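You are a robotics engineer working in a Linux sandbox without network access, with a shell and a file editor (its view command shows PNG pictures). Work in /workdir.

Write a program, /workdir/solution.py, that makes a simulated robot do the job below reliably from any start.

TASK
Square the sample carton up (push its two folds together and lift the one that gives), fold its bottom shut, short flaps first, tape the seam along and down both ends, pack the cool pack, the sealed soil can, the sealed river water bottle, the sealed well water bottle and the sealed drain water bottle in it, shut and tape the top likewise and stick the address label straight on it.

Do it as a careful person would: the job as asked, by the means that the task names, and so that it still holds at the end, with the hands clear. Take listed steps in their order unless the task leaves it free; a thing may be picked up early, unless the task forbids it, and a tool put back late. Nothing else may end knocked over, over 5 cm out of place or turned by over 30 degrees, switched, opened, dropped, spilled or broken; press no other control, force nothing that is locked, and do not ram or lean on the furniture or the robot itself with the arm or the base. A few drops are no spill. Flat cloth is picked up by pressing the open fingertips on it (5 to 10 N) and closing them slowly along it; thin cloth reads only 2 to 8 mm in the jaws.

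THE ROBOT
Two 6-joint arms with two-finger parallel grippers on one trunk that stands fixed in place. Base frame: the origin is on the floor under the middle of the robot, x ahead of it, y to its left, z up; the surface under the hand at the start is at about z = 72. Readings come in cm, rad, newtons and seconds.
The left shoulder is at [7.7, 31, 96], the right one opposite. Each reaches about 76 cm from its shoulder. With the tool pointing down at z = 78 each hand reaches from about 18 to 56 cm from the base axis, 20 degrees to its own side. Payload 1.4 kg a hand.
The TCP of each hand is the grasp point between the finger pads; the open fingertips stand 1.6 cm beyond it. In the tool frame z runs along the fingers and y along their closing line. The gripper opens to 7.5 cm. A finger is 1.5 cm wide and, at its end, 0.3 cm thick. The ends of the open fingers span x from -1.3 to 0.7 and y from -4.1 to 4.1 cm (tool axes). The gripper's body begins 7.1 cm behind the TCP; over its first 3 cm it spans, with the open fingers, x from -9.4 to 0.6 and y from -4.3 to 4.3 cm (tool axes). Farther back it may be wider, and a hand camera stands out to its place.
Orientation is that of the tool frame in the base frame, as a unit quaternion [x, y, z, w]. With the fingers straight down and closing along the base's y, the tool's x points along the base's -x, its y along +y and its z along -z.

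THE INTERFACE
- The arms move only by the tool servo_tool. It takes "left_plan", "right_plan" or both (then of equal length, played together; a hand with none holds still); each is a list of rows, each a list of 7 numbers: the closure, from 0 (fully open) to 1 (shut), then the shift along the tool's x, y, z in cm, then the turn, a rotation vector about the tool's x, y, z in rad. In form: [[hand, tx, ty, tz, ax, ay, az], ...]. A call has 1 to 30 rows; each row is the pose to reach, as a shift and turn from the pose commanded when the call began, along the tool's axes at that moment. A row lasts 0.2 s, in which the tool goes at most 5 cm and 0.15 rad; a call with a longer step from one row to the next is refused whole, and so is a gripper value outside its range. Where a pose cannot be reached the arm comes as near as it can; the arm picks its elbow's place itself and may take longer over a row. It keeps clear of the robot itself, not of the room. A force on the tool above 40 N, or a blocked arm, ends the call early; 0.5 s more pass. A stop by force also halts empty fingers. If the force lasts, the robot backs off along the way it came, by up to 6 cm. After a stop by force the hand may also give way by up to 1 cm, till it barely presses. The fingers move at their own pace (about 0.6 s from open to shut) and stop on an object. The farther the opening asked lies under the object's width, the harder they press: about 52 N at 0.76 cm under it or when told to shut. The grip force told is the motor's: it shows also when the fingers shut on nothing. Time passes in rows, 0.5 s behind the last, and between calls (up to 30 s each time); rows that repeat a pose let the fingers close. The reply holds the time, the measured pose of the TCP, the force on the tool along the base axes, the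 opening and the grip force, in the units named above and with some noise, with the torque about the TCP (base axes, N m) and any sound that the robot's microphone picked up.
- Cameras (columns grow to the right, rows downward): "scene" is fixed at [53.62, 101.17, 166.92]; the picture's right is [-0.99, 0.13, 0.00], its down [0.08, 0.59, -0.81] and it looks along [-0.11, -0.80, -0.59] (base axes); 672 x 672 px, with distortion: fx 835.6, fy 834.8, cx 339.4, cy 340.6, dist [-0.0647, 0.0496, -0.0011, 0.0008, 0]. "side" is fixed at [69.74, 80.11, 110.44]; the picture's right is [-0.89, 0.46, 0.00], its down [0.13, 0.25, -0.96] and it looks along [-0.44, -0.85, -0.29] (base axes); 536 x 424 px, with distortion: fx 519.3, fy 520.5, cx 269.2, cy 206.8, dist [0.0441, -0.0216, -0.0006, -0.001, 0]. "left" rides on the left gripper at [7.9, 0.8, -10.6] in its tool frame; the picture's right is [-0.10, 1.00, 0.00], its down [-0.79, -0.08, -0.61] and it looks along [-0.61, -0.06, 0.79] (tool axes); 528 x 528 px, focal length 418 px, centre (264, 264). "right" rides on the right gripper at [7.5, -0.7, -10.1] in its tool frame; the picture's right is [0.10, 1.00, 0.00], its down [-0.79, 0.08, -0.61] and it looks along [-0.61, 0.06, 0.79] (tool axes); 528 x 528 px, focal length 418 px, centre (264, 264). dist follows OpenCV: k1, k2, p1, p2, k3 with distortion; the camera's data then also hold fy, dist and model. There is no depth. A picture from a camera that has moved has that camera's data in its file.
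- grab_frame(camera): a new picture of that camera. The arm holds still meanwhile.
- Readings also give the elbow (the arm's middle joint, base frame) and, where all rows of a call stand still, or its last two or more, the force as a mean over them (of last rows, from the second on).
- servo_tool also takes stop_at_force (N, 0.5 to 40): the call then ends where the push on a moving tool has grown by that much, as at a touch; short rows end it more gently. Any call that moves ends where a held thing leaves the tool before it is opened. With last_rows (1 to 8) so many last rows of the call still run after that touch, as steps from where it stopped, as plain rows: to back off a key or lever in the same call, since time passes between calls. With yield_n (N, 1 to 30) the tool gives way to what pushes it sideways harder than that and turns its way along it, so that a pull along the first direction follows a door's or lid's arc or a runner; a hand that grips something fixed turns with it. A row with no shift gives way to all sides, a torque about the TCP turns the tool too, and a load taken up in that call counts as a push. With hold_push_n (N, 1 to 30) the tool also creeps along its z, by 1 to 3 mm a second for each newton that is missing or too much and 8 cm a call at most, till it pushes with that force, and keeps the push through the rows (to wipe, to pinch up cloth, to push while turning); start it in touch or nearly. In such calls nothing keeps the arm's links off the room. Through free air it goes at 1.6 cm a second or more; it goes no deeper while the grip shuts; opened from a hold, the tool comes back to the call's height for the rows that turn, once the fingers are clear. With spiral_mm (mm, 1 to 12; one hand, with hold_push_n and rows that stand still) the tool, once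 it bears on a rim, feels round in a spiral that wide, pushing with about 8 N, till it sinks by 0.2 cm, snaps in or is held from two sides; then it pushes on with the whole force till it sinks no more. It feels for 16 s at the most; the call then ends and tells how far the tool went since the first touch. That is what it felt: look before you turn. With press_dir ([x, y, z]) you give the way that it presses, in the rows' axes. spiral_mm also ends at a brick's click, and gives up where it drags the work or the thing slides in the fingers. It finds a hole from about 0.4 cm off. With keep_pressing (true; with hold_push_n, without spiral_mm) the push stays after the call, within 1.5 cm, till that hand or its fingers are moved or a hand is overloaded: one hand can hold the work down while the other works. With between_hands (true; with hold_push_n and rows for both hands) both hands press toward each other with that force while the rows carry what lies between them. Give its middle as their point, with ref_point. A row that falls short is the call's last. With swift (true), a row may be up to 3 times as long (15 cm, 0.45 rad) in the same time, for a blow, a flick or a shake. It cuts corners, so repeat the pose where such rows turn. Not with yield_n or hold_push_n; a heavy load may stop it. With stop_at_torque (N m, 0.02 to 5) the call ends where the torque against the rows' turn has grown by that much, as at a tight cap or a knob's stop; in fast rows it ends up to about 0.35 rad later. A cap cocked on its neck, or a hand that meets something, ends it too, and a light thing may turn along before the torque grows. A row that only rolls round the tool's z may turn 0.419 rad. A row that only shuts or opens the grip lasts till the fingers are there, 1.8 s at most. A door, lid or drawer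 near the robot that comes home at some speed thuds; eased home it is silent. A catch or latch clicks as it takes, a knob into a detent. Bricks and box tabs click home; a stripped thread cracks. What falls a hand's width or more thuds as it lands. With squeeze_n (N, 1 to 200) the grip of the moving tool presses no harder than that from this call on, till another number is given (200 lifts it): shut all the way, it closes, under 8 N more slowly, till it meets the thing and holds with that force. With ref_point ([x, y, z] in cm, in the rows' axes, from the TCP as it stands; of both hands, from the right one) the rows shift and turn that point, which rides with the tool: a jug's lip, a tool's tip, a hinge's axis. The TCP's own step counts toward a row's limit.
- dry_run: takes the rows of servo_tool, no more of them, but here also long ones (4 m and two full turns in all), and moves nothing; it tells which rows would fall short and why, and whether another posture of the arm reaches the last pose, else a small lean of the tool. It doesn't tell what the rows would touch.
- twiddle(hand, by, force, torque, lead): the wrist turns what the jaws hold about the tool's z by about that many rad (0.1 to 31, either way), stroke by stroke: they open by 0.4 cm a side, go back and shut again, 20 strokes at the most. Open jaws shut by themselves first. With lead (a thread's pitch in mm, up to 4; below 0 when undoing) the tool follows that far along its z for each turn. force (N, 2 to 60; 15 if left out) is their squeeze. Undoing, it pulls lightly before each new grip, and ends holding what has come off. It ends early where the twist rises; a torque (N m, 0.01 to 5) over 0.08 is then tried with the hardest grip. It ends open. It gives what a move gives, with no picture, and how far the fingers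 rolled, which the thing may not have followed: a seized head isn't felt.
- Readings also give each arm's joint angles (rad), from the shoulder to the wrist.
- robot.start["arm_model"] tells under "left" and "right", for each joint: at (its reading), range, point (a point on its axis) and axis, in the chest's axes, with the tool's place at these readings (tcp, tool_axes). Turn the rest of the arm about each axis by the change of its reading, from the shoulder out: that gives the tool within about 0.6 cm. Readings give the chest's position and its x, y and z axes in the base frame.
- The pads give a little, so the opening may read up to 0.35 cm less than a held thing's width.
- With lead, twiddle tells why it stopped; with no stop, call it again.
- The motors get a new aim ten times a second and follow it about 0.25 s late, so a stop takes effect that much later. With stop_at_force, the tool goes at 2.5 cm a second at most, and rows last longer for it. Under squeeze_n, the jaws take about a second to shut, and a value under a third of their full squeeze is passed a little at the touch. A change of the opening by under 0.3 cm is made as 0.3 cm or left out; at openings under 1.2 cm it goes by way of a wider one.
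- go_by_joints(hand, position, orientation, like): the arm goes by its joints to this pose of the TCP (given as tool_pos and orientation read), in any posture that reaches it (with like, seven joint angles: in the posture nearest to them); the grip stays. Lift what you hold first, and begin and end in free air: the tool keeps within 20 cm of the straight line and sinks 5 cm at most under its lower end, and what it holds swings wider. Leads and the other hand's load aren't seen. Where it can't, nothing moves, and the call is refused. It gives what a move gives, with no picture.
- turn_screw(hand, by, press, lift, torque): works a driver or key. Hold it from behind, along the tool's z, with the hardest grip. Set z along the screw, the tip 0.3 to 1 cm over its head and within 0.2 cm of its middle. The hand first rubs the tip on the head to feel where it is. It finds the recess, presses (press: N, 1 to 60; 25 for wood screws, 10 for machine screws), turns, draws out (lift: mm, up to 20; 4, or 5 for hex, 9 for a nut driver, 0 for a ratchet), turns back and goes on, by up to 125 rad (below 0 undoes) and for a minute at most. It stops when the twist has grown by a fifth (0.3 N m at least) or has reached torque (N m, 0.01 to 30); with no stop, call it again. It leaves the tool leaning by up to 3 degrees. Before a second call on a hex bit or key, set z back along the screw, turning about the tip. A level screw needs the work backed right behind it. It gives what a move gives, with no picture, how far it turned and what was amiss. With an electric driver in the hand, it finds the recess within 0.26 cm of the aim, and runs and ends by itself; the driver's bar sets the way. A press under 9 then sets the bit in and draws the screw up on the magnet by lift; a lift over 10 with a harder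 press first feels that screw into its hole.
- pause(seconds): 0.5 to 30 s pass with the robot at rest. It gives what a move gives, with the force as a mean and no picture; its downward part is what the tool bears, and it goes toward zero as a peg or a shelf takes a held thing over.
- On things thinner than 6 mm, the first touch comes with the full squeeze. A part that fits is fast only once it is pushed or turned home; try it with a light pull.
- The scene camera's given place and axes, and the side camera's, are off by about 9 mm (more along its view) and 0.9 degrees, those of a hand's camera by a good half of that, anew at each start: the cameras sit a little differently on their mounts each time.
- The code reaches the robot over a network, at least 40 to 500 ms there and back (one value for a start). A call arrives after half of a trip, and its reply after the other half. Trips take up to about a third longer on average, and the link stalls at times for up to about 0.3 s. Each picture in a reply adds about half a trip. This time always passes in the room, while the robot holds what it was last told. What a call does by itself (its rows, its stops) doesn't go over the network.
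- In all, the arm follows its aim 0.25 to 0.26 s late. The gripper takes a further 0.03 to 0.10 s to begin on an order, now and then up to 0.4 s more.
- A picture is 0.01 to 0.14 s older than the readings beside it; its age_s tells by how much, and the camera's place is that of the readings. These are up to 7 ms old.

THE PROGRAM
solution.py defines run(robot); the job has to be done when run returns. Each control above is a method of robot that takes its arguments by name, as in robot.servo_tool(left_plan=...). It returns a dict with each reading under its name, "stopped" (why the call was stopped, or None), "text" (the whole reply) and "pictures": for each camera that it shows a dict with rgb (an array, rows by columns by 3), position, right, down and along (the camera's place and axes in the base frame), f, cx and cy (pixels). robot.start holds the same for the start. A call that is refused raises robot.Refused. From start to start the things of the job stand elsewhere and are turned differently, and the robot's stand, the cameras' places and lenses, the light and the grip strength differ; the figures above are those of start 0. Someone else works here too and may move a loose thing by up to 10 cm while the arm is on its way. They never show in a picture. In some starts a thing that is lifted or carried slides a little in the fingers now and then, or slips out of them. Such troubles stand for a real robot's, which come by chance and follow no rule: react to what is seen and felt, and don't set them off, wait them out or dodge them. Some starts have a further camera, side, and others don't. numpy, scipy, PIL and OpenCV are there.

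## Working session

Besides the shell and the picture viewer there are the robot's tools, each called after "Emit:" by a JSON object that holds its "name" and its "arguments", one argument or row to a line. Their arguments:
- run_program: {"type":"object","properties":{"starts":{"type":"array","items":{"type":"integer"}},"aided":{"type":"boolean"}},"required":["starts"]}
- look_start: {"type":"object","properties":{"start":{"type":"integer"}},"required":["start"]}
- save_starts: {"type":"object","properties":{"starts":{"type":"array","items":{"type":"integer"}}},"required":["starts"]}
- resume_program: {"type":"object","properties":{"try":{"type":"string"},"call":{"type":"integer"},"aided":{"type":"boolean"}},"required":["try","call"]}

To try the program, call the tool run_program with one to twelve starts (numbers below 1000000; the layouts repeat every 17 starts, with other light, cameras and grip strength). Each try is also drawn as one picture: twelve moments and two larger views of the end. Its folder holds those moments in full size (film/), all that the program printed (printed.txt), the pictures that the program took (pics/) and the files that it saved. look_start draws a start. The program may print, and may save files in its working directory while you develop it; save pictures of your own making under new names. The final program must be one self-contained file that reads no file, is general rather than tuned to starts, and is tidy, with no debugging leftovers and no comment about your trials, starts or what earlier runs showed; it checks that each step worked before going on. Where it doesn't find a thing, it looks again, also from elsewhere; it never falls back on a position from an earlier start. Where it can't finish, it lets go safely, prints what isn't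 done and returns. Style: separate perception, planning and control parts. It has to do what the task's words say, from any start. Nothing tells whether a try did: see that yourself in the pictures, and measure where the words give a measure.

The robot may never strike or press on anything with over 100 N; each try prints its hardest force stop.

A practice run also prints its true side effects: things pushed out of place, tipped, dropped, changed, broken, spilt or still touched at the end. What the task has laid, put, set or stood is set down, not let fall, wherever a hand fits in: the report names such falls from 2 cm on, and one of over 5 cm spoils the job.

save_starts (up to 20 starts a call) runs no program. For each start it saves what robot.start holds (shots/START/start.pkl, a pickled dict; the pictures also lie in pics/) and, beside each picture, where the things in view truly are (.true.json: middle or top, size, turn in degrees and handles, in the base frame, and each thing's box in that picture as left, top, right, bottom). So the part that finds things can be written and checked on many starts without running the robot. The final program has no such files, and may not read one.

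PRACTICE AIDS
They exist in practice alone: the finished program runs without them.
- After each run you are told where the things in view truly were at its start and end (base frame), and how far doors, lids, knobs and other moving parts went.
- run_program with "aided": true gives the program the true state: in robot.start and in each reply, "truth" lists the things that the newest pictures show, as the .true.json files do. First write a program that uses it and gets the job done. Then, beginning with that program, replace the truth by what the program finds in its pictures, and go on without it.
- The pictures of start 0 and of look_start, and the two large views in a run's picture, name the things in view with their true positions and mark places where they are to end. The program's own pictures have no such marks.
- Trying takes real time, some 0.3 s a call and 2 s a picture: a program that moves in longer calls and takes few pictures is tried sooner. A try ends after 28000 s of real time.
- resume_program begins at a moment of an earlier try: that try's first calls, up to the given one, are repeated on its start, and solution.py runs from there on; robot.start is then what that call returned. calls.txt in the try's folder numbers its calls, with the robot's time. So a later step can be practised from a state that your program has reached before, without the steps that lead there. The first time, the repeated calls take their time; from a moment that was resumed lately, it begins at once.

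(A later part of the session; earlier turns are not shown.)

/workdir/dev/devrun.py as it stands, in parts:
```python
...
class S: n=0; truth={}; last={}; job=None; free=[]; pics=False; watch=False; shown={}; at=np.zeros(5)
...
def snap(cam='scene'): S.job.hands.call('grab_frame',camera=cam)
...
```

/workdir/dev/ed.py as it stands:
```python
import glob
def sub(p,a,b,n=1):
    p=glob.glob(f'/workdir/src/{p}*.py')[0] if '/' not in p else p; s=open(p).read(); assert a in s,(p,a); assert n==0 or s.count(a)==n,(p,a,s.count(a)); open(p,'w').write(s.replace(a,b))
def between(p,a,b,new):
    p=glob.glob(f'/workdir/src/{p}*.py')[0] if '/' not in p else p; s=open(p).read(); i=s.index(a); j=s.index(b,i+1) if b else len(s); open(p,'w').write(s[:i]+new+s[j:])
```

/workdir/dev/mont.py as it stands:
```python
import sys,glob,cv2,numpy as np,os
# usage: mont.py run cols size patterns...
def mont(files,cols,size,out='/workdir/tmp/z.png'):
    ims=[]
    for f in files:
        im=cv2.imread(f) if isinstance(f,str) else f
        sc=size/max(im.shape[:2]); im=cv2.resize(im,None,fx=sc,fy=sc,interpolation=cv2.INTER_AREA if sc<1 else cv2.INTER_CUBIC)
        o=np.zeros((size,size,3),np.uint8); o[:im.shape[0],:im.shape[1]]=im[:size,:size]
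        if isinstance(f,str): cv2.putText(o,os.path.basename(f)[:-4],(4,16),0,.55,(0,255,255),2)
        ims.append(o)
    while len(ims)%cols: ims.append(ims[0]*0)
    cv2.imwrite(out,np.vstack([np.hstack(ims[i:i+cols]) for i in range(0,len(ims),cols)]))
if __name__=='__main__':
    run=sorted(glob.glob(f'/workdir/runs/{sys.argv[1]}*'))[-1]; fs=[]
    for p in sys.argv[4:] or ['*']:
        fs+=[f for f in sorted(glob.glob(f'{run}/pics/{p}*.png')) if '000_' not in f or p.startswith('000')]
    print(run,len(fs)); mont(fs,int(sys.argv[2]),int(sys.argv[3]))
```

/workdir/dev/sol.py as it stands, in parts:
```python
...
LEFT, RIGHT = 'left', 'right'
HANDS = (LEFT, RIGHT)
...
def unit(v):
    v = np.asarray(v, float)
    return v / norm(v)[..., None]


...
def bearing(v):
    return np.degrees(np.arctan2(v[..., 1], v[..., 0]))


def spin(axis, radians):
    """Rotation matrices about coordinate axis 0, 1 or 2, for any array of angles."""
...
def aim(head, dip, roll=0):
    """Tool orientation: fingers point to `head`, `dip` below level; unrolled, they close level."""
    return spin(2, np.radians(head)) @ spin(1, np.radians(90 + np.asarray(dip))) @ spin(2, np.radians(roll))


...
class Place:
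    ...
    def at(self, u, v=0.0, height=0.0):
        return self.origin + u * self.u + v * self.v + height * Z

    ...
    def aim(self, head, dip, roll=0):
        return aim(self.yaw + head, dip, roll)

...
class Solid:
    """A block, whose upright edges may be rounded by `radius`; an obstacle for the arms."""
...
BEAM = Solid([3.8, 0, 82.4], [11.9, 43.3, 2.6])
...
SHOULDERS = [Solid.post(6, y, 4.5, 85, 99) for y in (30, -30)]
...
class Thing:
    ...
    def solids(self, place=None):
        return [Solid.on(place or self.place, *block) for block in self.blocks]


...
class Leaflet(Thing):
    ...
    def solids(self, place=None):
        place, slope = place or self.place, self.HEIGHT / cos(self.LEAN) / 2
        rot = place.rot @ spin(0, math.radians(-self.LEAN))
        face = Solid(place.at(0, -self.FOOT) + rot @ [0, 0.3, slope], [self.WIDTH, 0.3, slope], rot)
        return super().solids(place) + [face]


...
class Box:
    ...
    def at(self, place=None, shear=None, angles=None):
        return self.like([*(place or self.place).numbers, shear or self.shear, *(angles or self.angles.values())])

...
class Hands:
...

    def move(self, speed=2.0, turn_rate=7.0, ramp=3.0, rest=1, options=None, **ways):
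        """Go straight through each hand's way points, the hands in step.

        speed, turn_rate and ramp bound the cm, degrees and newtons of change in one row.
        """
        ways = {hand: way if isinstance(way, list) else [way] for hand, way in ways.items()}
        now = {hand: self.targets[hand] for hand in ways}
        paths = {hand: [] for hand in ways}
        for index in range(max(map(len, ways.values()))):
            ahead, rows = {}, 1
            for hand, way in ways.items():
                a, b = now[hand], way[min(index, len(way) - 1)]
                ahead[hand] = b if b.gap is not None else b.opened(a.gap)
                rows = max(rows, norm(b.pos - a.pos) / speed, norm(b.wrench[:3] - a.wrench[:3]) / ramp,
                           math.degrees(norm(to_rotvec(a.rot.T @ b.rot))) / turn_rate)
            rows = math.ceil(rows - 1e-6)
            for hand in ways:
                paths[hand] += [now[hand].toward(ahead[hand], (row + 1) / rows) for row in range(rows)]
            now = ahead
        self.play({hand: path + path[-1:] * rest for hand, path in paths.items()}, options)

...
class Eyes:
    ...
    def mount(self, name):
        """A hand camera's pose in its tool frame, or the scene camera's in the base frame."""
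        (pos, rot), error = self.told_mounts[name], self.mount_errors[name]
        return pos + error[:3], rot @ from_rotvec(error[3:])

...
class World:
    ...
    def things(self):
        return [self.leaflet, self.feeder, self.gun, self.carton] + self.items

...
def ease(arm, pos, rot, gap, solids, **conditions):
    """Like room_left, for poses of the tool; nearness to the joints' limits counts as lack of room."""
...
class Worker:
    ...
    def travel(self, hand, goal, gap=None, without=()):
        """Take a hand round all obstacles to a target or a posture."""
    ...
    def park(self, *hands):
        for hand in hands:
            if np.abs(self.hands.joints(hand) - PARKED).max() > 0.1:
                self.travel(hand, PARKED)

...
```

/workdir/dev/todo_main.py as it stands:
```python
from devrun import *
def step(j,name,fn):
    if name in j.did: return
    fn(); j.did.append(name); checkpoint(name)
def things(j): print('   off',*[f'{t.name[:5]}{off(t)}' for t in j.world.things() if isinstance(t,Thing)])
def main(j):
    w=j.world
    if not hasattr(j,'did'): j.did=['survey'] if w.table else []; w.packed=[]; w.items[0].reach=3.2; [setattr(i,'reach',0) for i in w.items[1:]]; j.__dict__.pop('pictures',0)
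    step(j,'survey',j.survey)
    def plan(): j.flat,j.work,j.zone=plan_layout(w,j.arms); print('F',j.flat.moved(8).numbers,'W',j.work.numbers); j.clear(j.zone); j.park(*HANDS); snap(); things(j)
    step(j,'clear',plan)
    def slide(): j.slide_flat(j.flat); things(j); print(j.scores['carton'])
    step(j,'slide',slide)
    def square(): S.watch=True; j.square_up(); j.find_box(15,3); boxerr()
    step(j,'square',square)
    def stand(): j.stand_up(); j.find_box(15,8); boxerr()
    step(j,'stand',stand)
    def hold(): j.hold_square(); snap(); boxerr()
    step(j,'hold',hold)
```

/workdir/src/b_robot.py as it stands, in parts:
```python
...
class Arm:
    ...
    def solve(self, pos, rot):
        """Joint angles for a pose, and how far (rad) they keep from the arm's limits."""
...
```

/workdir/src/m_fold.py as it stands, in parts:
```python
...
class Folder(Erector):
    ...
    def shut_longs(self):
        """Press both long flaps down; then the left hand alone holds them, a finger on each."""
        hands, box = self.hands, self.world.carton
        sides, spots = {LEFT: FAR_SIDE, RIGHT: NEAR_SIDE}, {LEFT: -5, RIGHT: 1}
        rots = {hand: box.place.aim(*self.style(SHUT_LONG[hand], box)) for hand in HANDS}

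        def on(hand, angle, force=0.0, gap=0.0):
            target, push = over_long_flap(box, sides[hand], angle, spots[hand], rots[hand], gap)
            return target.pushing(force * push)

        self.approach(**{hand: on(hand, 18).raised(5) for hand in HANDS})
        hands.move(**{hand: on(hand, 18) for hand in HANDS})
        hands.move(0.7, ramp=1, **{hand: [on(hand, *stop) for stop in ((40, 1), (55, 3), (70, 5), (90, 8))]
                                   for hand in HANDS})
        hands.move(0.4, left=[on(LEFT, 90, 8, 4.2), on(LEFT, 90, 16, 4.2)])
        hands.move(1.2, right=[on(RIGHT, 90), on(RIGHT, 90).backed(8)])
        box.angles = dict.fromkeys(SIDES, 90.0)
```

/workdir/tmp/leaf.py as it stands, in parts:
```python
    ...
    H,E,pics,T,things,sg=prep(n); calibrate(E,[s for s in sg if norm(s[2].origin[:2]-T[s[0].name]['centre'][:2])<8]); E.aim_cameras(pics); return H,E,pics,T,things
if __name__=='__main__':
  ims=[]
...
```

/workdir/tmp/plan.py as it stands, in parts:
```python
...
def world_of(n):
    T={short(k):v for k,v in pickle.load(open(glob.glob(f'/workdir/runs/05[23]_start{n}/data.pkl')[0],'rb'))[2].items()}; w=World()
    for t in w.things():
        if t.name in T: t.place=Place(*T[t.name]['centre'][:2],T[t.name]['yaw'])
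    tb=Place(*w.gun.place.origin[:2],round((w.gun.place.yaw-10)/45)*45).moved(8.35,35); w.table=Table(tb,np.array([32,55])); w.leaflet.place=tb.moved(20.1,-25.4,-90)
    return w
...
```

```bash
cd /workdir; dev/lg 066 100 | grep -v -e approach -e look_at -e park; rm -f tmp/z.png; ls runs/066_start0/pics
```

```text
/workdir/runs/066_start0
resume (np.float64(0.15274815874503794), '/workdir/runs/065_start0/state/167.pkl', 167)
   T [32.8, -18.4, 85.1] yaw -76 tilt 90 | Bw=93 Lb=67 Lw=87
   box  [ 40.3 -17.5 -77.3  87.6  62.6   1.1  62.1   1. ] err [-0.5 -0.8 -1.3 -0.4  nan  2.5 -5.   2.3] (np.float64(0.9554140127388535), 2)
   T [32.8, -18.4, 85.1] yaw -76 tilt 90 | Rb=64 Rw=87
#172 fold_longs:2443 R 36,-12,101 e-0.1,0.0,-0.1 a0 g0.0 
#173 fold_longs:2444 R 36,-12,90 e-0.1,-0.3,-0.9 a1 g0.0 F0,0,-8 
   T [32.6, -17.9, 85.1] yaw -76 tilt 90 | Lb=100 Rb=90
#174 fold_longs:2446 R 36,-12,90 e-0.1,-0.3,-0.9 a1 g0.0 F0,0,-6 
#175 pinch_long:2418 L 45,-1,96 e-0.3,-0.1,0.0 a0 g4.5 
#176 pinch_long:2419 L 46,-7,96 e-0.2,-0.0,-0.1 a0 g4.5 
#177 pinch_long:2420 L 46,-7,96 e0.2,0.0,-0.1 a1 g0.3 
   T [32.5, -18.0, 85.1] yaw -76 tilt 90 | Bb=2
#178 fold_longs:2449 L 42,-8,94 e0.2,0.1,0.0 a1 g0.3 F0,0,-4 
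   T [32.5, -17.9, 85.1] yaw -76 tilt 90 | Bb=47
#179 fold_longs:2450 R 36,-12,103 e0.0,-0.1,-0.3 a0 g0.0 
   T [32.5, -17.9, 85.1] yaw -76 tilt 90 | Lb=86 Rb=88
#180 finish_long:2432 L 41,-8,92 e0.1,0.1,0.1 a1 g0.3 F0,0,-4 
   T [32.4, -17.8, 85.1] yaw -76 tilt 90 | Bb=74 Lb=88
#181 finish_long:2433 L 43,-8,95 e0.3,0.2,0.0 a0 g0.3 
   T [32.3, -17.8, 85.1] yaw -77 tilt 90 | Bb=42 Lb=85
#182 finish_long:2434 L 43,-8,95 e0.2,0.1,0.1 a0 g2.6 
   T [32.3, -17.8, 85.1] yaw -77 tilt 90 | Bb=36
#183 finish_long:2435 L 41,-2,95 e-0.1,0.1,-0.3 a1 g2.6 
#184 pinch_long:2418 L 29,-5,96 e-0.1,0.1,-0.0 a0 g4.5 
#185 pinch_long:2419 L 30,-11,96 e-0.1,0.2,-0.4 a1 g4.5 
#186 pinch_long:2420 L 30,-11,96 e-0.1,0.2,-0.3 a1 g0.3 
#187 finish_long:2432 L 36,-9,92 e-0.3,0.0,-0.0 a2 g0.3 F0,0,-4 
   T [32.3, -17.6, 85.1] yaw -77 tilt 90 | Bb=28 Fb=77 Lb=89
#188 finish_long:2433 L 34,-10,94 e-0.1,-0.1,-0.2 a1 g0.3 
   T [32.4, -17.9, 85.1] yaw -77 tilt 90 | Bw=91 Fb=43 Lb=87 Lw=89 Rb=86
#189 finish_long:2434 L 34,-10,94 e-0.0,-0.1,-0.2 a0 g2.6 
   T [32.4, -17.9, 85.1] yaw -77 tilt 90 | Fb=38
#190 finish_long:2435 L 33,-3,94 e-0.1,0.2,-0.2 a0 g2.6 
   T [32.4, -17.9, 85.1] yaw -77 tilt 90 | Rw=89
   box  [ 39.5 -16.4 -77.1  86.7  87.9  30.2  87.4  40.5] err [-0.9 -0.3 -0.1 -2.6  2.   1.8  0.5  2.1] (np.float64(0.8935483870967742), 2)
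== checkpoint 193 longs t=475
#196 shut_longs:2465 L 45,-10,96 e-0.2,0.0,0.2 a0 g0.0 | R 33,-19,96 e-0.1,0.1,-0.3 a1 g0.0 
#197 shut_longs:2466 L 41,-11,91 e0.1,-0.1,0.4 a1 g0.0 F-0,-0,-8 | R 37,-18,91 e-0.0,0.1,0.1 a0 g0.0 F0,0,-8 
   T [31.7, -18.7, 85.1] yaw -75 tilt 90 | Bb=90 Fb=90 Lb=90 Rb=90
#198 shut_longs:2468 L 39,-12,91 e1.6,-0.2,1.0 a4 g4.2 F-0,-0,-16 STOP stopped in row 10 (left hand): the arm was blocked (hand on something outside); the comman
   T [31.5, -18.7, 85.1] yaw -75 tilt 90 | Bb=77 Fb=86
ABORT   File "/workdir/dev/devrun.py", line 21, in send
    try: _send(s,rows,opt)
         ~~~~~^^^^^^^^^^^^
  File "/workdir/dev/sol.py", line 789, in send
    raise Stopped(trouble)
sol.Stopped: stopped in row 10 (left hand): the arm was blocked (hand on something outside); the commanded pose is now the measured one

== checkpoint 199 end t=493
205_scene.json
205_scene.png
206_scene.json
206_scene.png
208_right.json
208_right.png
231_scene.json
231_scene.png
233_right.json
233_right.png
239_scene.json
239_scene.png
```

View /workdir/runs/066_start0/film.png

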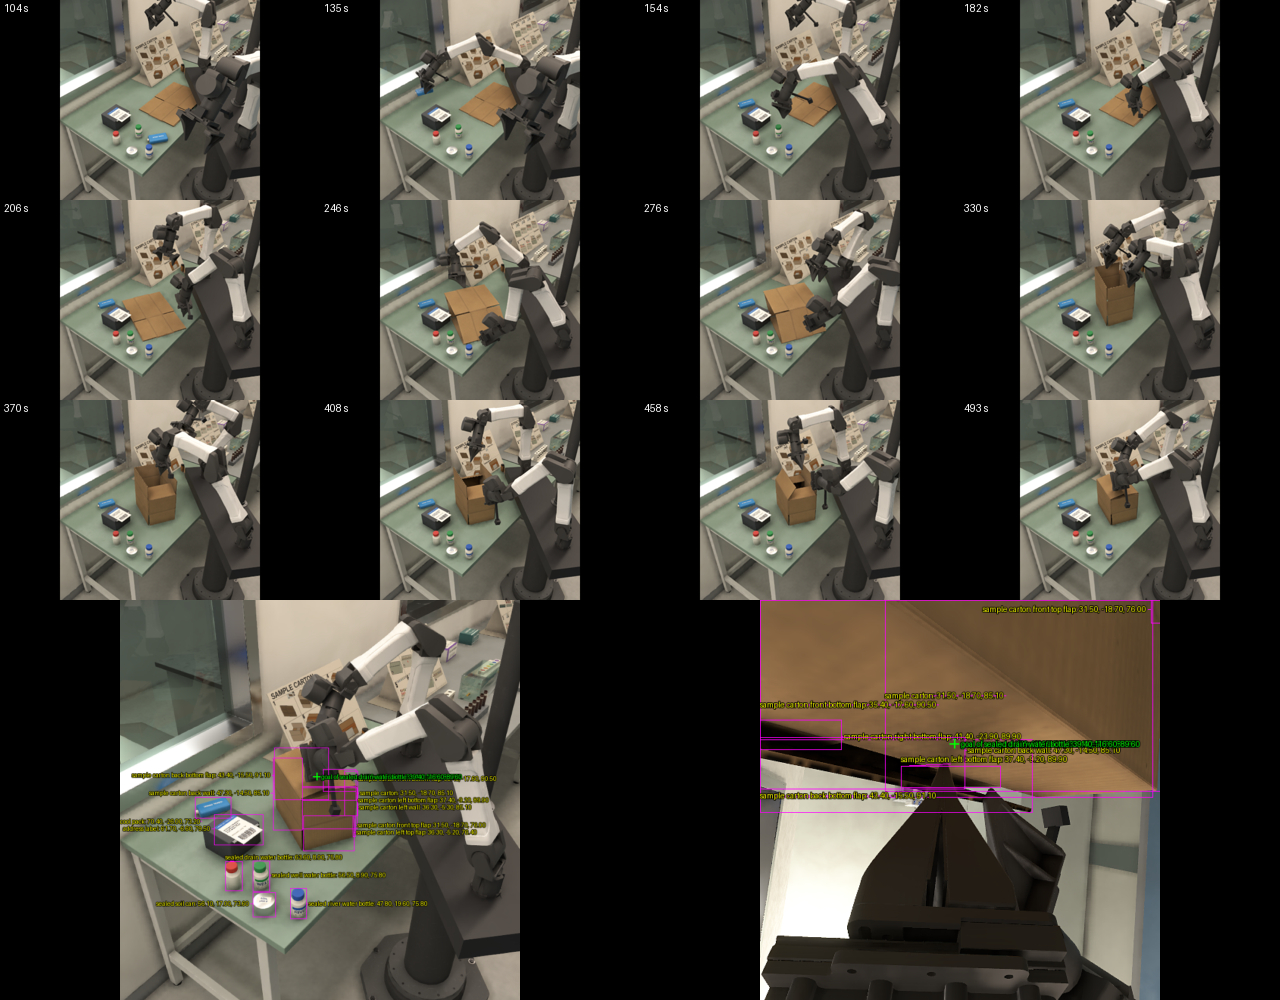

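```bash
cd /workdir; cat runs/036_start7/exp_copy.py | cut -c1-220; dev/lg 036 14; grep -h -B1 -i "blocked" runs/0[2-6]*/log.txt | grep -v "^--" | cut -c1-200 | head -40
```

```text
from fold import *
def main(b):
    x=box_truth(b,18.1); u,v=x.u,x.v; U=x.yaw; H=x.H
    b.move(left=[roll2(x,1,30,ins=-4),roll2(x,-1,0,ins=-4,g=.4)],v=3,w=.14)
    track(b,{'left':roll2(x,-1,0,ins=-2)}); b.move(left=(b.cmd['left'][0]+4.5*u,None),v=1,hold=1); b.close('left',1); fresh(b)
    b.move(left=[loaded('left',roll2(x,-1,al),-4*Z,M=-u*m) for al,m in ((0,.1),(15,.35),(30,.4),(45,.4),(60,.4),(78,.4))],v=.6,w=.08,hold=2); fresh(b); b.look('side')
    x=box_truth(b,18.1); u,v=x.u,x.v; U=x.yaw
    b.move(left=roll2(x,-1,42),hold=1); b.close('left',.65); b.move(left=roll2(x,-1,40,ins=-3),v=1,hold=1); fresh(b)
    x=box_truth(b,18.1); u,v=x.u,x.v; U=x.yaw
    def N(n,al): return -n*math.cos(rad(al))-Z*math.sin(rad(al))
    def P(al,r=6.,up=0,a=1): return tipat(arc(x,-v,8,al,r,a,up+.2),aim(U+135,45),1)
    def L(al,up=0,r=5.9,g=4.2,a=3): return tipat(arc(x,v,8,al,r,a,up+.2),aim(U,35),1-g/7.5,off=TIP+[0,g/2,0])
    b.move(right=(b.cmd['right'][0]+6*u,None)); b.joints('right',*P(15,up=6)[:2])
    b.move(left=[(b.cmd['left'][0]+7*Z,aim(U,40),1),L(20,4,g=0),L(25,g=0)],right=[P(15,up=6),P(20,up=3),P(25)],hold=1); b.look('side')
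    for al,f in ((40,1),(55,3),(70,5),(90,8)):
        g=np.interp(al,[70,90],[0,0])
        b.move(left=loaded('left',L(al,g=g),f*N(v,al)),right=loaded('right',P(al),f*N(-v,al)),v=.6,hold=1); fresh(b); polar(b,'left',x,v,8); polar(b,'right',x,-v,8)
    b.look('side')
    b.move(left=[loaded('left',L(90),-8*Z),loaded('left',L(90),-16*Z)],v=.4,hold=2); fresh(b)
    b.move(right=[P(90),P(80,up=8,a=6)],v=1,hold=1); fresh(b); b.look('side'); b.look('left')
/workdir/runs/036_start7
   T [34.2, -6.0, 85.1] yaw -73.0 tilt 90 | Bb=67 Bw=90 Fb=68 Ft=1 Lb=88 Lw=90 Rb=88 Rw=90
     l r5.6 a66 s3.0
     r r5.6 a68 s1.0
#133  L p43.2,1.6,91.2 d2.6,-2.0,4.6 a10 F1,-1,8 g0.0 | R p40.0,-5.8,91.1 d2.5,2.1,3.5 a9 F-1,-1,7 g0.0 
   T [34.0, -6.0, 85.1] yaw -73.0 tilt 90 | Bb=90 Bw=90 Fb=90 Ft=2 Lb=90 Lw=90 Rb=90 Rw=90
     l r5.9 a89 s3.3
     r r5.6 a92 s1.0
#134 pic 177_side.png 
#135  L p42.0,1.4,90.9 d6.6,-4.5,8.1 a23 F3,-0,15 g4.2 
   T [33.5, -6.2, 85.1] yaw -73.0 tilt 90 | Bb=90 Bw=90 Fb=90 Ft=6 Lb=90 Lw=90 Rb=90 Rw=90
#136  R p41.8,-10.6,99.7 d-0.0,-0.0,-0.9 a1 F-1,0,-1 g0.0 
   T [33.5, -6.2, 85.1] yaw -73.0 tilt 90 | Bb=90 Bw=90 Fb=90 Lb=90 Lt=-1 Lw=90 Rb=90 Rw=90
#137 pic 181_side.png 
#138 pic 182_left.png 
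     r5.1 a0 v-0.9 | r5.0 a2 v-1.6 |
#68  L p37.7,12.2,96.1 d-1.1,3.4,0.4 a4 F2,-1,1 g1.2 | R p41.4,-10.0,96.1 d1.6,-3.2,0.2 a5 F2,1,1 g1.2 stopped in row 3 (left hand): the arm was blocked (hand on something outside); the commanded pose
     l r6.8 a-10 s0.4
#103  L p53.7,3.0,98.5 d12.2,4.3,7.0 a30 F-1,1,-0 g0.0 | R p35.1,-4.5,89.3 d-4.6,-0.7,-1.2 a10 F-1,0,-0 g0.0 stopped in row 5 (left hand): the arm was blocked (hand on something outside); the commande
   T [39.1, -2.0, 77.1] yaw -61 tilt 25 |
#96 square_up:2263 R 39,-10,86 e16.9,-6.3,9.1 a42 g0.0 STOP stopped in row 16 (right hand): the arm was blocked (hand on something outside); the comma
    raise Stopped(trouble)
sol.Stopped: stopped in row 16 (right hand): the arm was blocked (hand on something outside); the commanded pose is now the measured one
   T [31.7, -18.7, 85.1] yaw -75 tilt 90 | Bb=90 Fb=90 Lb=90 Rb=90
#198 shut_longs:2468 L 39,-12,91 e1.6,-0.2,1.0 a4 g4.2 F-0,-0,-16 STOP stopped in row 10 (left hand): the arm was blocked (hand on something outside); the comman
    raise Stopped(trouble)
sol.Stopped: stopped in row 10 (left hand): the arm was blocked (hand on something outside); the commanded pose is now the measured one
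```

```bash
cd /workdir; cat runs/040_start7/exp_copy.py | cut -c1-240; cat runs/041_start7/exp_copy.py | cut -c1-240; cat runs/043_start7/exp_copy.py | cut -c1-240; dev/lg 043 45
```

```text
from arm import *
def main(b):
    x=Box(b.mem['box'].c,b.mem['box'].yaw,18.1); b.mem['box']=x; u,v=x.u,x.v; H=x.H; gr=b.mem['gr']; t=-u
    b.load['right']=(4.,gr[1].T@([2.5,0,0]-gr[0])); b.goal['right']=Goal(*b.pose('right'),0)
    L=b.pose('left'); b.goal['left']=Goal(*L,4.2).push(-15*Z,at=TIP+[0,2.1,0])
    T=lambda a,z,phi,F=O: gun_goal(gr,x.at(a,0,z-.7),t,phi,F)
    def go(*ps,pic=0,v=.4):
        b.move(right=list(ps),v=v,df=1.5,hold=2); groll(b,x,gr)
        if pic: b.look('scene')
    go(T(15,12.5,10),v=1); go(T(15,13.5,10)); go(T(12.6,13.5,10),T(12.6,13.5,10,4*t))
    for z in (15,16.5,17.5,18.3,19): go(T(12.6,z,10,4*t),pic=z in(16.5,18.3,19))
    go(T(9,19.5,10,-5*Z),pic=1)
    go(T(3,19.5,10,-5*Z),pic=1)
from arm import *
def main(b):
    x=b.mem['box']; u,v=x.u,x.v; H=x.H; gr=b.mem['gr']; t=-u
    T=lambda a,z,phi,F=O: gun_goal(gr,x.at(a,0,z-.7),t,phi,F)
    def go(*ps,pic=0,v=.4):
        b.move(right=list(ps),v=v,df=1.5,hold=2); groll(b,x,gr); fresh(b)
        if pic: b.look('side')
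    L=b.goal['left'].slack(); b.move(left=[L,L.shift(5*Z),L.shift(5*Z-14*u)]); fresh(b); b.swing(left=Goal([15,60,105],aim(70,60)))
    go(T(-3,19.7,20,-5*Z),T(-9,19.7,40,-5*Z),pic=1,v=.8)
    go(T(-11.5,19.7,45,-3*Z),pic=1)
    go(T(-12.5,19.2,45,-1*Z),T(-13,18,45),pic=1)
    go(T(-12.9,15.5,45),T(-12.7,13,45),pic=1)
    for phi in (35,25,15,5): go(T(-13,13,phi),pic=1)
    go(T(-18,12,5),pic=1)
from arm import *
def main(b):
    x=b.mem['box']; u,v=x.u,x.v; H=x.H; gr=b.mem['gr']; t=-u
    T=lambda a,z,phi,F=O: gun_goal(gr,x.at(a,0,z),t,phi,F)
    b.move(right=[T(-16,25,15),T(15,25,10)]); L=b.goal['left'].slack(); b.move(left=[L,L.shift(6*Z)])
    b.look('side'); b.look('scene')
    b.swing(left=Goal(x.at(-21,0,24),aim(x.yaw,60))); b.look('left')
/workdir/runs/043_start7
resumed 042 190 t 344.0 344.2
#191  R p47,-17,116 e-0.1,-0.3,-0.5 a1 F-1,1,-6 g2.2 
#192  L p38,8,97 e-0.1,0.2,-0.1 a1 F-0,-0,-1 g0.0 
#193 pic side 
#194 pic scene 
#195  L p26,12,96 e0.1,-0.1,0.0 a0 F3,-1,1 g0.0 
#196 pic left 
```

```bash
cd /workdir/dev; python3 - <<'EOF'
from ed import *
sub('c_',"ramp=3.0","ramp=1.0")
EOF
sed -i 's/, ramp=1,/,/' ../src/l_erect.py ../src/m_fold.py; ./build; cd ../tmp; cat > g1.py <<'EOF'
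from plan import *
ims=[]
def draw(w,n,extra=()):
    im=np.full((480,480,3),255,np.uint8); P=lambda p:(int(240-(p[1]+15)*3.6),int(400-p[0]*3.6))
    def sol(s,c):
        pts=np.array([P(s.centre+s.rot@(np.array(k)*s.half)) for k in ((1,1,0),(1,-1,0),(-1,-1,0),(-1,1,0))])
        if s.radius: cv2.circle(im,P(s.centre),int(s.radius*3.6),c,1)
        else: cv2.polylines(im,[pts],True,c,1)
    sol(BEAM,(0,0,0)); sol(Solid.on(w.table.place,(-32,32),(-55,55),(0,0)),(0,160,0))
    for s in SHOULDERS: sol(s,(0,0,0))
    for t in w.things():
        for s in t.solids(): sol(s,(0,0,255) if t is w.gun else (200,100,0))
    for s in extra: sol(s,(255,0,255))
    cv2.putText(im,str(n),(5,25),0,.8,(0,0,0),2); return im
if __name__=='__main__':
  for n in range(17):
    w=world_of(n); ims.append(draw(w,n)[40:,:]); print(n,w.gun.place.numbers)
  ims.append(ims[0]*0); im=np.vstack([np.hstack(ims[i:i+6]) for i in (0,6,12)]); cv2.imwrite('z.png',cv2.resize(im,None,fx=.68,fy=.68,interpolation=cv2.INTER_AREA))
EOF
rm -f z.png; python3 g1.py
```

```text
0 [  4.7 -50.8 -35. ]
1 [  1.1 -47.2 -35. ]
2 [ 11.7 -50.8 -35. ]
3 [  1.1 -47.2 -35. ]
4 [  8.2 -47.2 -35. ]
5 [  1.1 -47.2 -35. ]
6 [ 18.8 -43.7 -35. ]
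7 [ 44.2 -27.6  10. ]
8 [  4.7 -50.8 -35. ]
9 [ 49.2 -32.6  10. ]
10 [ 11.7 -36.6 -35. ]
11 [ -2.4 -50.8 -35. ]
12 [ 11.7 -36.6 -35. ]
13 [  8.2 -47.2 -35. ]
14 [ 15.3 -47.2 -35. ]
15 [ 49.2 -57.6  10. ]
16 [  4.7 -57.8 -35. ]
```

View /workdir/tmp/z.png

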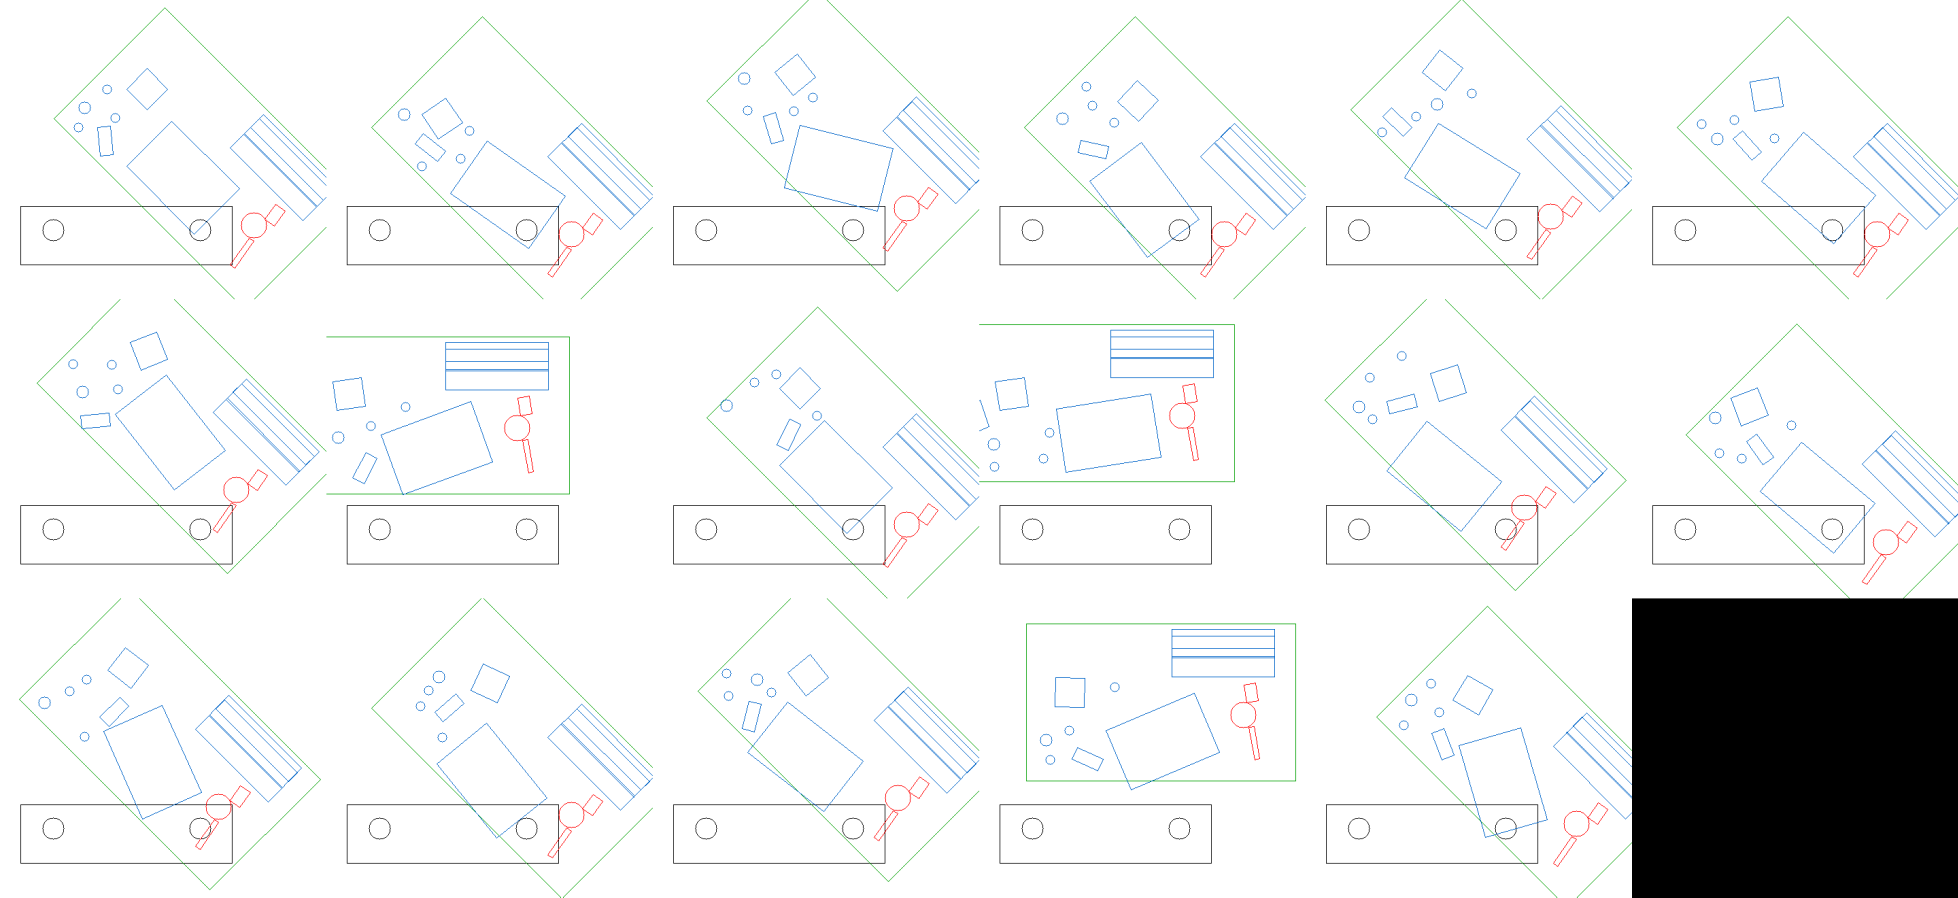

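```bash
cd /workdir; ls runs/011_start7/pics runs/010_start7/pics runs/009_start7/pics runs/008*/pics 2>/dev/null | grep png | tr '\n' ' '; cat dev/gun.py; ls runs/052_start7 | tr '\n' ' '
```

```text
033_side.png 033_side.png 051_side.png 033_side.png 046_side.png 057_side.png 000_left.png 000_right.png 000_scene.png 000_side.png 004_right.png 011_right.png 014_right.png 016_right.png 020_right.png 021_scene.png from ctl import *
ROLLER=np.array([14.15,-5.05,0])
def grasp_in_gun(beta,x=-6.,dz=-0.5):
    """tool pose in the gun frame"""
    b=math.radians(beta); return np.array([x,-1.7,dz]),frame([math.sin(b),0,-math.cos(b)],y=[0,1,0])
def gun_pose(roller,t,phi,cant=0):
    """roller centre, travel direction, lean in degrees -> gun centre, axes"""
    f=math.radians(phi); gx=-math.sin(f)*t-math.cos(f)*Z; gz=np.cross(Z,t); G=rv(t*math.radians(cant))@np.array([gx,np.cross(gz,gx),gz]).T
    return roller-G@ROLLER,G
def tool_for(g,gr): return g[0]+g[1]@gr[0],g[1]@gr[1]
def flipg(gr): return gr[0],gr[1]@rz(math.pi)
def gun_truth(b):
    g=b.truth['red tape gun']; return np.array(g['centre']),rz(math.radians(g['yaw']))
def gshow(b):
    print('   G',{k:v for k,v in b.truth['red tape gun'].items() if k in('centre','yaw','tilt','handles')},[ (k,v) for k,v in b.truth.items() if 'tape' in k and 'gun' not in k])
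def gload(h,g,gr,F=np.zeros(3),w=4.):
    """command for gun pose g, with the roller exerting F"""
    p,R=tool_for(g,gr); com=g[0]+g[1]@[2.5,0,0]; rol=g[0]+g[1]@ROLLER
    return loaded(h,(p,R),F+w*Z,at=np.zeros(3),M=(np.cross(com-p,w*Z)+np.cross(rol-p,F))/100)
def groll(b,x,gr,h='right'):
    p,R=b.pose(h); G=R@gr[1].T; c=p-G@gr[0]; r=c+G@ROLLER-x.c; t=-x.u
    print(f'     roller u{r@x.u:.1f} v{r@x.v:.1f} z{r[2]:.1f} phi{math.degrees(math.atan2(-G[:,0]@t,-G[2,0])):.0f} cant{math.degrees(math.asin(G[2,2])):.0f} yaw{math.degrees(math.asin(G[:,2]@t)):.0f}', [(np.array(g['centre'])-c).round(1) for g in b.last_truth if 'gun' in g['name']], [g for g in b.last_truth if 'tape' in g['name'] and 'gun' not in g['name']])
calls.txt data.pkl exp_copy.py film film.png log.txt pics printed.txt scene.png solution.py state v00.png v01.png v02.png v03.png v04.png v05.png v06.png v07.png v08.png v09.png v10.png v11.png v12.png v13.png v14.png v15.png v16.png v17.png v18.png v19.png 
```

```bash
cd /workdir; rm -f tmp/z.png; python3 - <<'EOF'
import sys; sys.path.insert(0,'dev')
from mont import mont
import glob
fs=sorted(glob.glob('runs/011_start7/pics/0[012]*right.png'))[1:]+['runs/053_start10/v03.png','runs/053_start10/v04.png','runs/053_start10/v05.png']
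mont(fs,4,480)
EOF
```

```text
(no output)
```

View /workdir/tmp/z.png

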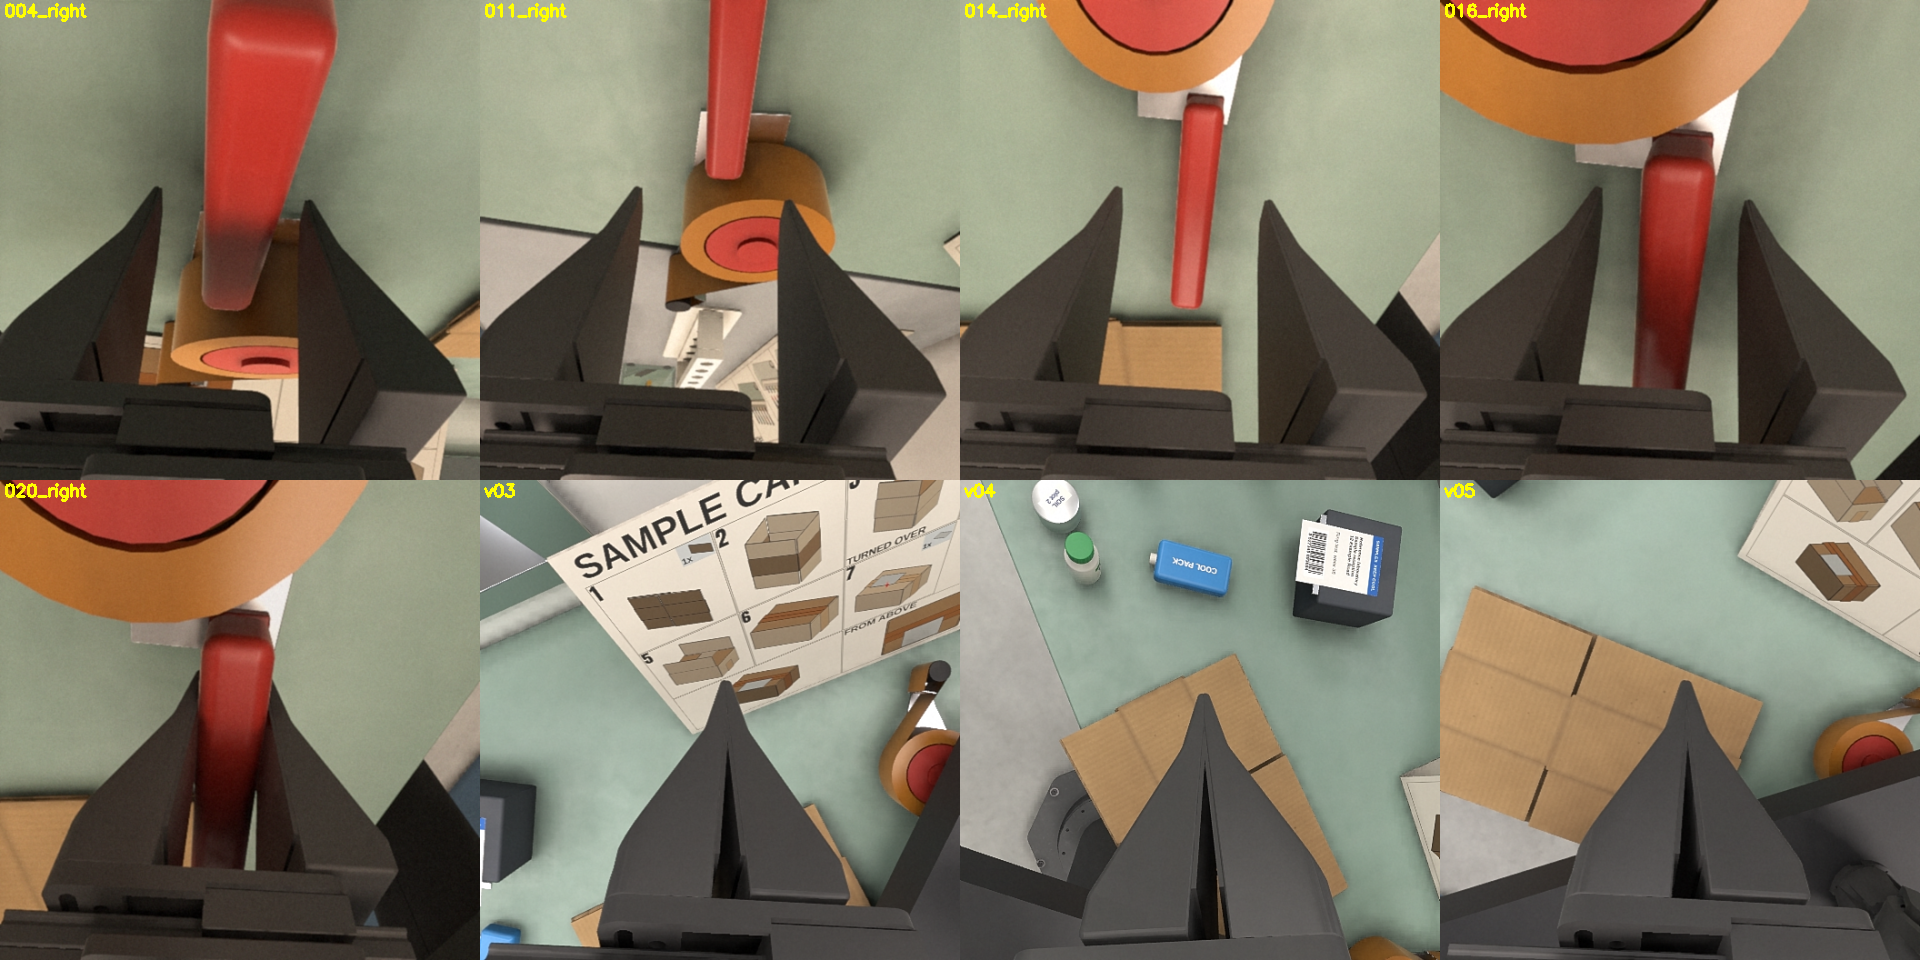

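```bash
cd /workdir/dev; cp todo.py todo_main.py; cat > todo.py <<'EOF'
from devrun import *
def main(j):
    w=j.world; S.pics=True; j.park(*HANDS)
    g=w.gun.place; L=w.leaflet.place; a=j.arms[RIGHT]
    def view(eye,spot):
        off,tilt=j.eyes.mount(RIGHT); line=spot-eye
        rot=aim(bearing(line),np.degrees(np.arcsin(-unit(line)[2])),np.arange(0,360,10))@spin(0,-.25)@tilt.T; pos=eye-rot@off
        e=ease(a,pos,rot,7.5,w.solids()); k=e.argmax(); print(e[k])
        if e[k]>1: j.travel(RIGHT,a.solve(pos,rot)[0][k],7.5); snap('right')
    c=g.at(11,-2,4)
    for d in ((0,0,22),(0,-10,20),(3,12,19),(-8,5,20)): view(c+g.rot@np.array(d),c)
    for u in (-10,8): view(L.at(u,-20,27),L.at(u,-3,11))
EOF
```

```text
(no output)
```

Emit:
{"name": "resume_program", "arguments": {
  "try": "066_start0",
  "call": 193,
  "aided": true
}}

```text
start 0: the program ran to its end; ended at 515 s after 14 calls; force stops 0; side effects: none; picture: runs/067_start0/film.png
truly, at the start (base frame, cm): sample carton middle [33.1, -17.5, 72.2], turned -135.0 degrees; cool pack middle [42.3, 8.6, 73.2], turned 6.0 degrees; sample carton inside top [29.9, -14.4, 80.3], turned -135.0 degrees; sealed soil can middle [56.1, 17.0, 73.6], turned 168.0 degrees; sealed river water bottle middle [47.8, 19.6, 75.8], turned -160.0 degrees; sealed well water bottle middle [51.8, 4.6, 75.8], turned -162.0 degrees; sealed drain water bottle middle [63.6, 8.0, 75.8], turned 31.0 degrees; address label middle [61.7, -6.6, 79.5], turned -135.0 degrees; sample carton left top flap middle [41.8, -21.2, 72.8], turned to 0.0 degrees (shut 90.0, open 0.0); sample carton front top flap middle [39.5, -24.0, 72.2], turned to 0.0 degrees (shut 90.0, open 0.0); sample carton left wall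 middle [35.6, -15.1, 72.8], turned to 2.0 degrees (shut 90.0, open 0.0); sample carton back top flap middle [28.2, -35.3, 73.1], turned to 0.0 degrees (shut 90.0, open 0.0); sample carton left bottom flap middle [29.4, -8.9, 72.8], turned to 0.0 degrees (shut 90.0, open 0.0); sample carton back wall middle [21.8, -28.8, 73.1], turned to 178.0 degrees (shut 90.0, open 0.0); sample carton front bottom flap middle [26.6, -11.1, 72.2], turned to 0.0 degrees (shut 90.0, open 0.0); sample carton back bottom flap middle [15.3, -22.4, 73.1], turned to 0.0 degrees (shut 90.0, open 0.0)
truly, at the end (base frame, cm): sample carton middle [32.4, -17.9, 85.1], turned -77.0 degrees; cool pack middle [70.4, -26.0, 73.2], turned 21.0 degrees; sample carton inside top [40.4, -16.0, 89.6], turned -77.0 degrees; sealed soil can middle [56.1, 17.0, 73.6], turned 168.0 degrees; sealed river water bottle middle [47.8, 19.6, 75.8], turned -160.0 degrees; sealed well water bottle middle [56.5, 8.9, 75.8], turned -161.0 degrees; sealed drain water bottle middle [63.6, 8.0, 75.8], turned 31.0 degrees; address label middle [61.7, -6.6, 79.5], turned -135.0 degrees; carton leaflet middle [31.6, -64.1, 85.3], turned -135.0 degrees; red tape gun middle [4.7, -50.8, 74.9], turned -35.0 degrees
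truly, parts that move: sample carton left top flap turns from 90 (shut) to 0 (open) degrees: 0 at the start, -0.8 to 0 on the way, -0.8 at the end; sample carton front top flap turns from 90 (shut) to 0 (open) degrees: 0 at the start, 0 to 1.4 on the way, 0.7 at the end; sample carton left wall turns from 90 (shut) to 0 (open) degrees: 2 at the start, 2 to 89.2 on the way, 89.2 at the end; sample carton back top flap turns from 90 (shut) to 0 (open) degrees: 0 at the start, 0 to 0.7 on the way, 0.7 at the end; sample carton left bottom flap turns from 90 (shut) to 0 (open) degrees: 0 at the start, 0 to 99.6 on the way, 86.9 at the end; sample carton back wall turns from 90 (shut) to 0 (open) degrees: 178 at the start, 90.8 to 178 on the way, 90.8 at the end; sample carton front bottom flap turns from 90 (shut) to 0 (open) degrees: 0 at the start, -1.3 to 77.2 on the way, 38.4 at the end; sample carton back bottom flap turns from 90 (shut) to 0 (open) degrees: 0 at the start, -1.4 to 73.5 on the way, 28.4 at the end
```

```bash
cd /workdir; rm -f tmp/z.png; python3 dev/mont.py 067 3 600
```

```text
/workdir/runs/067_start0 7
```

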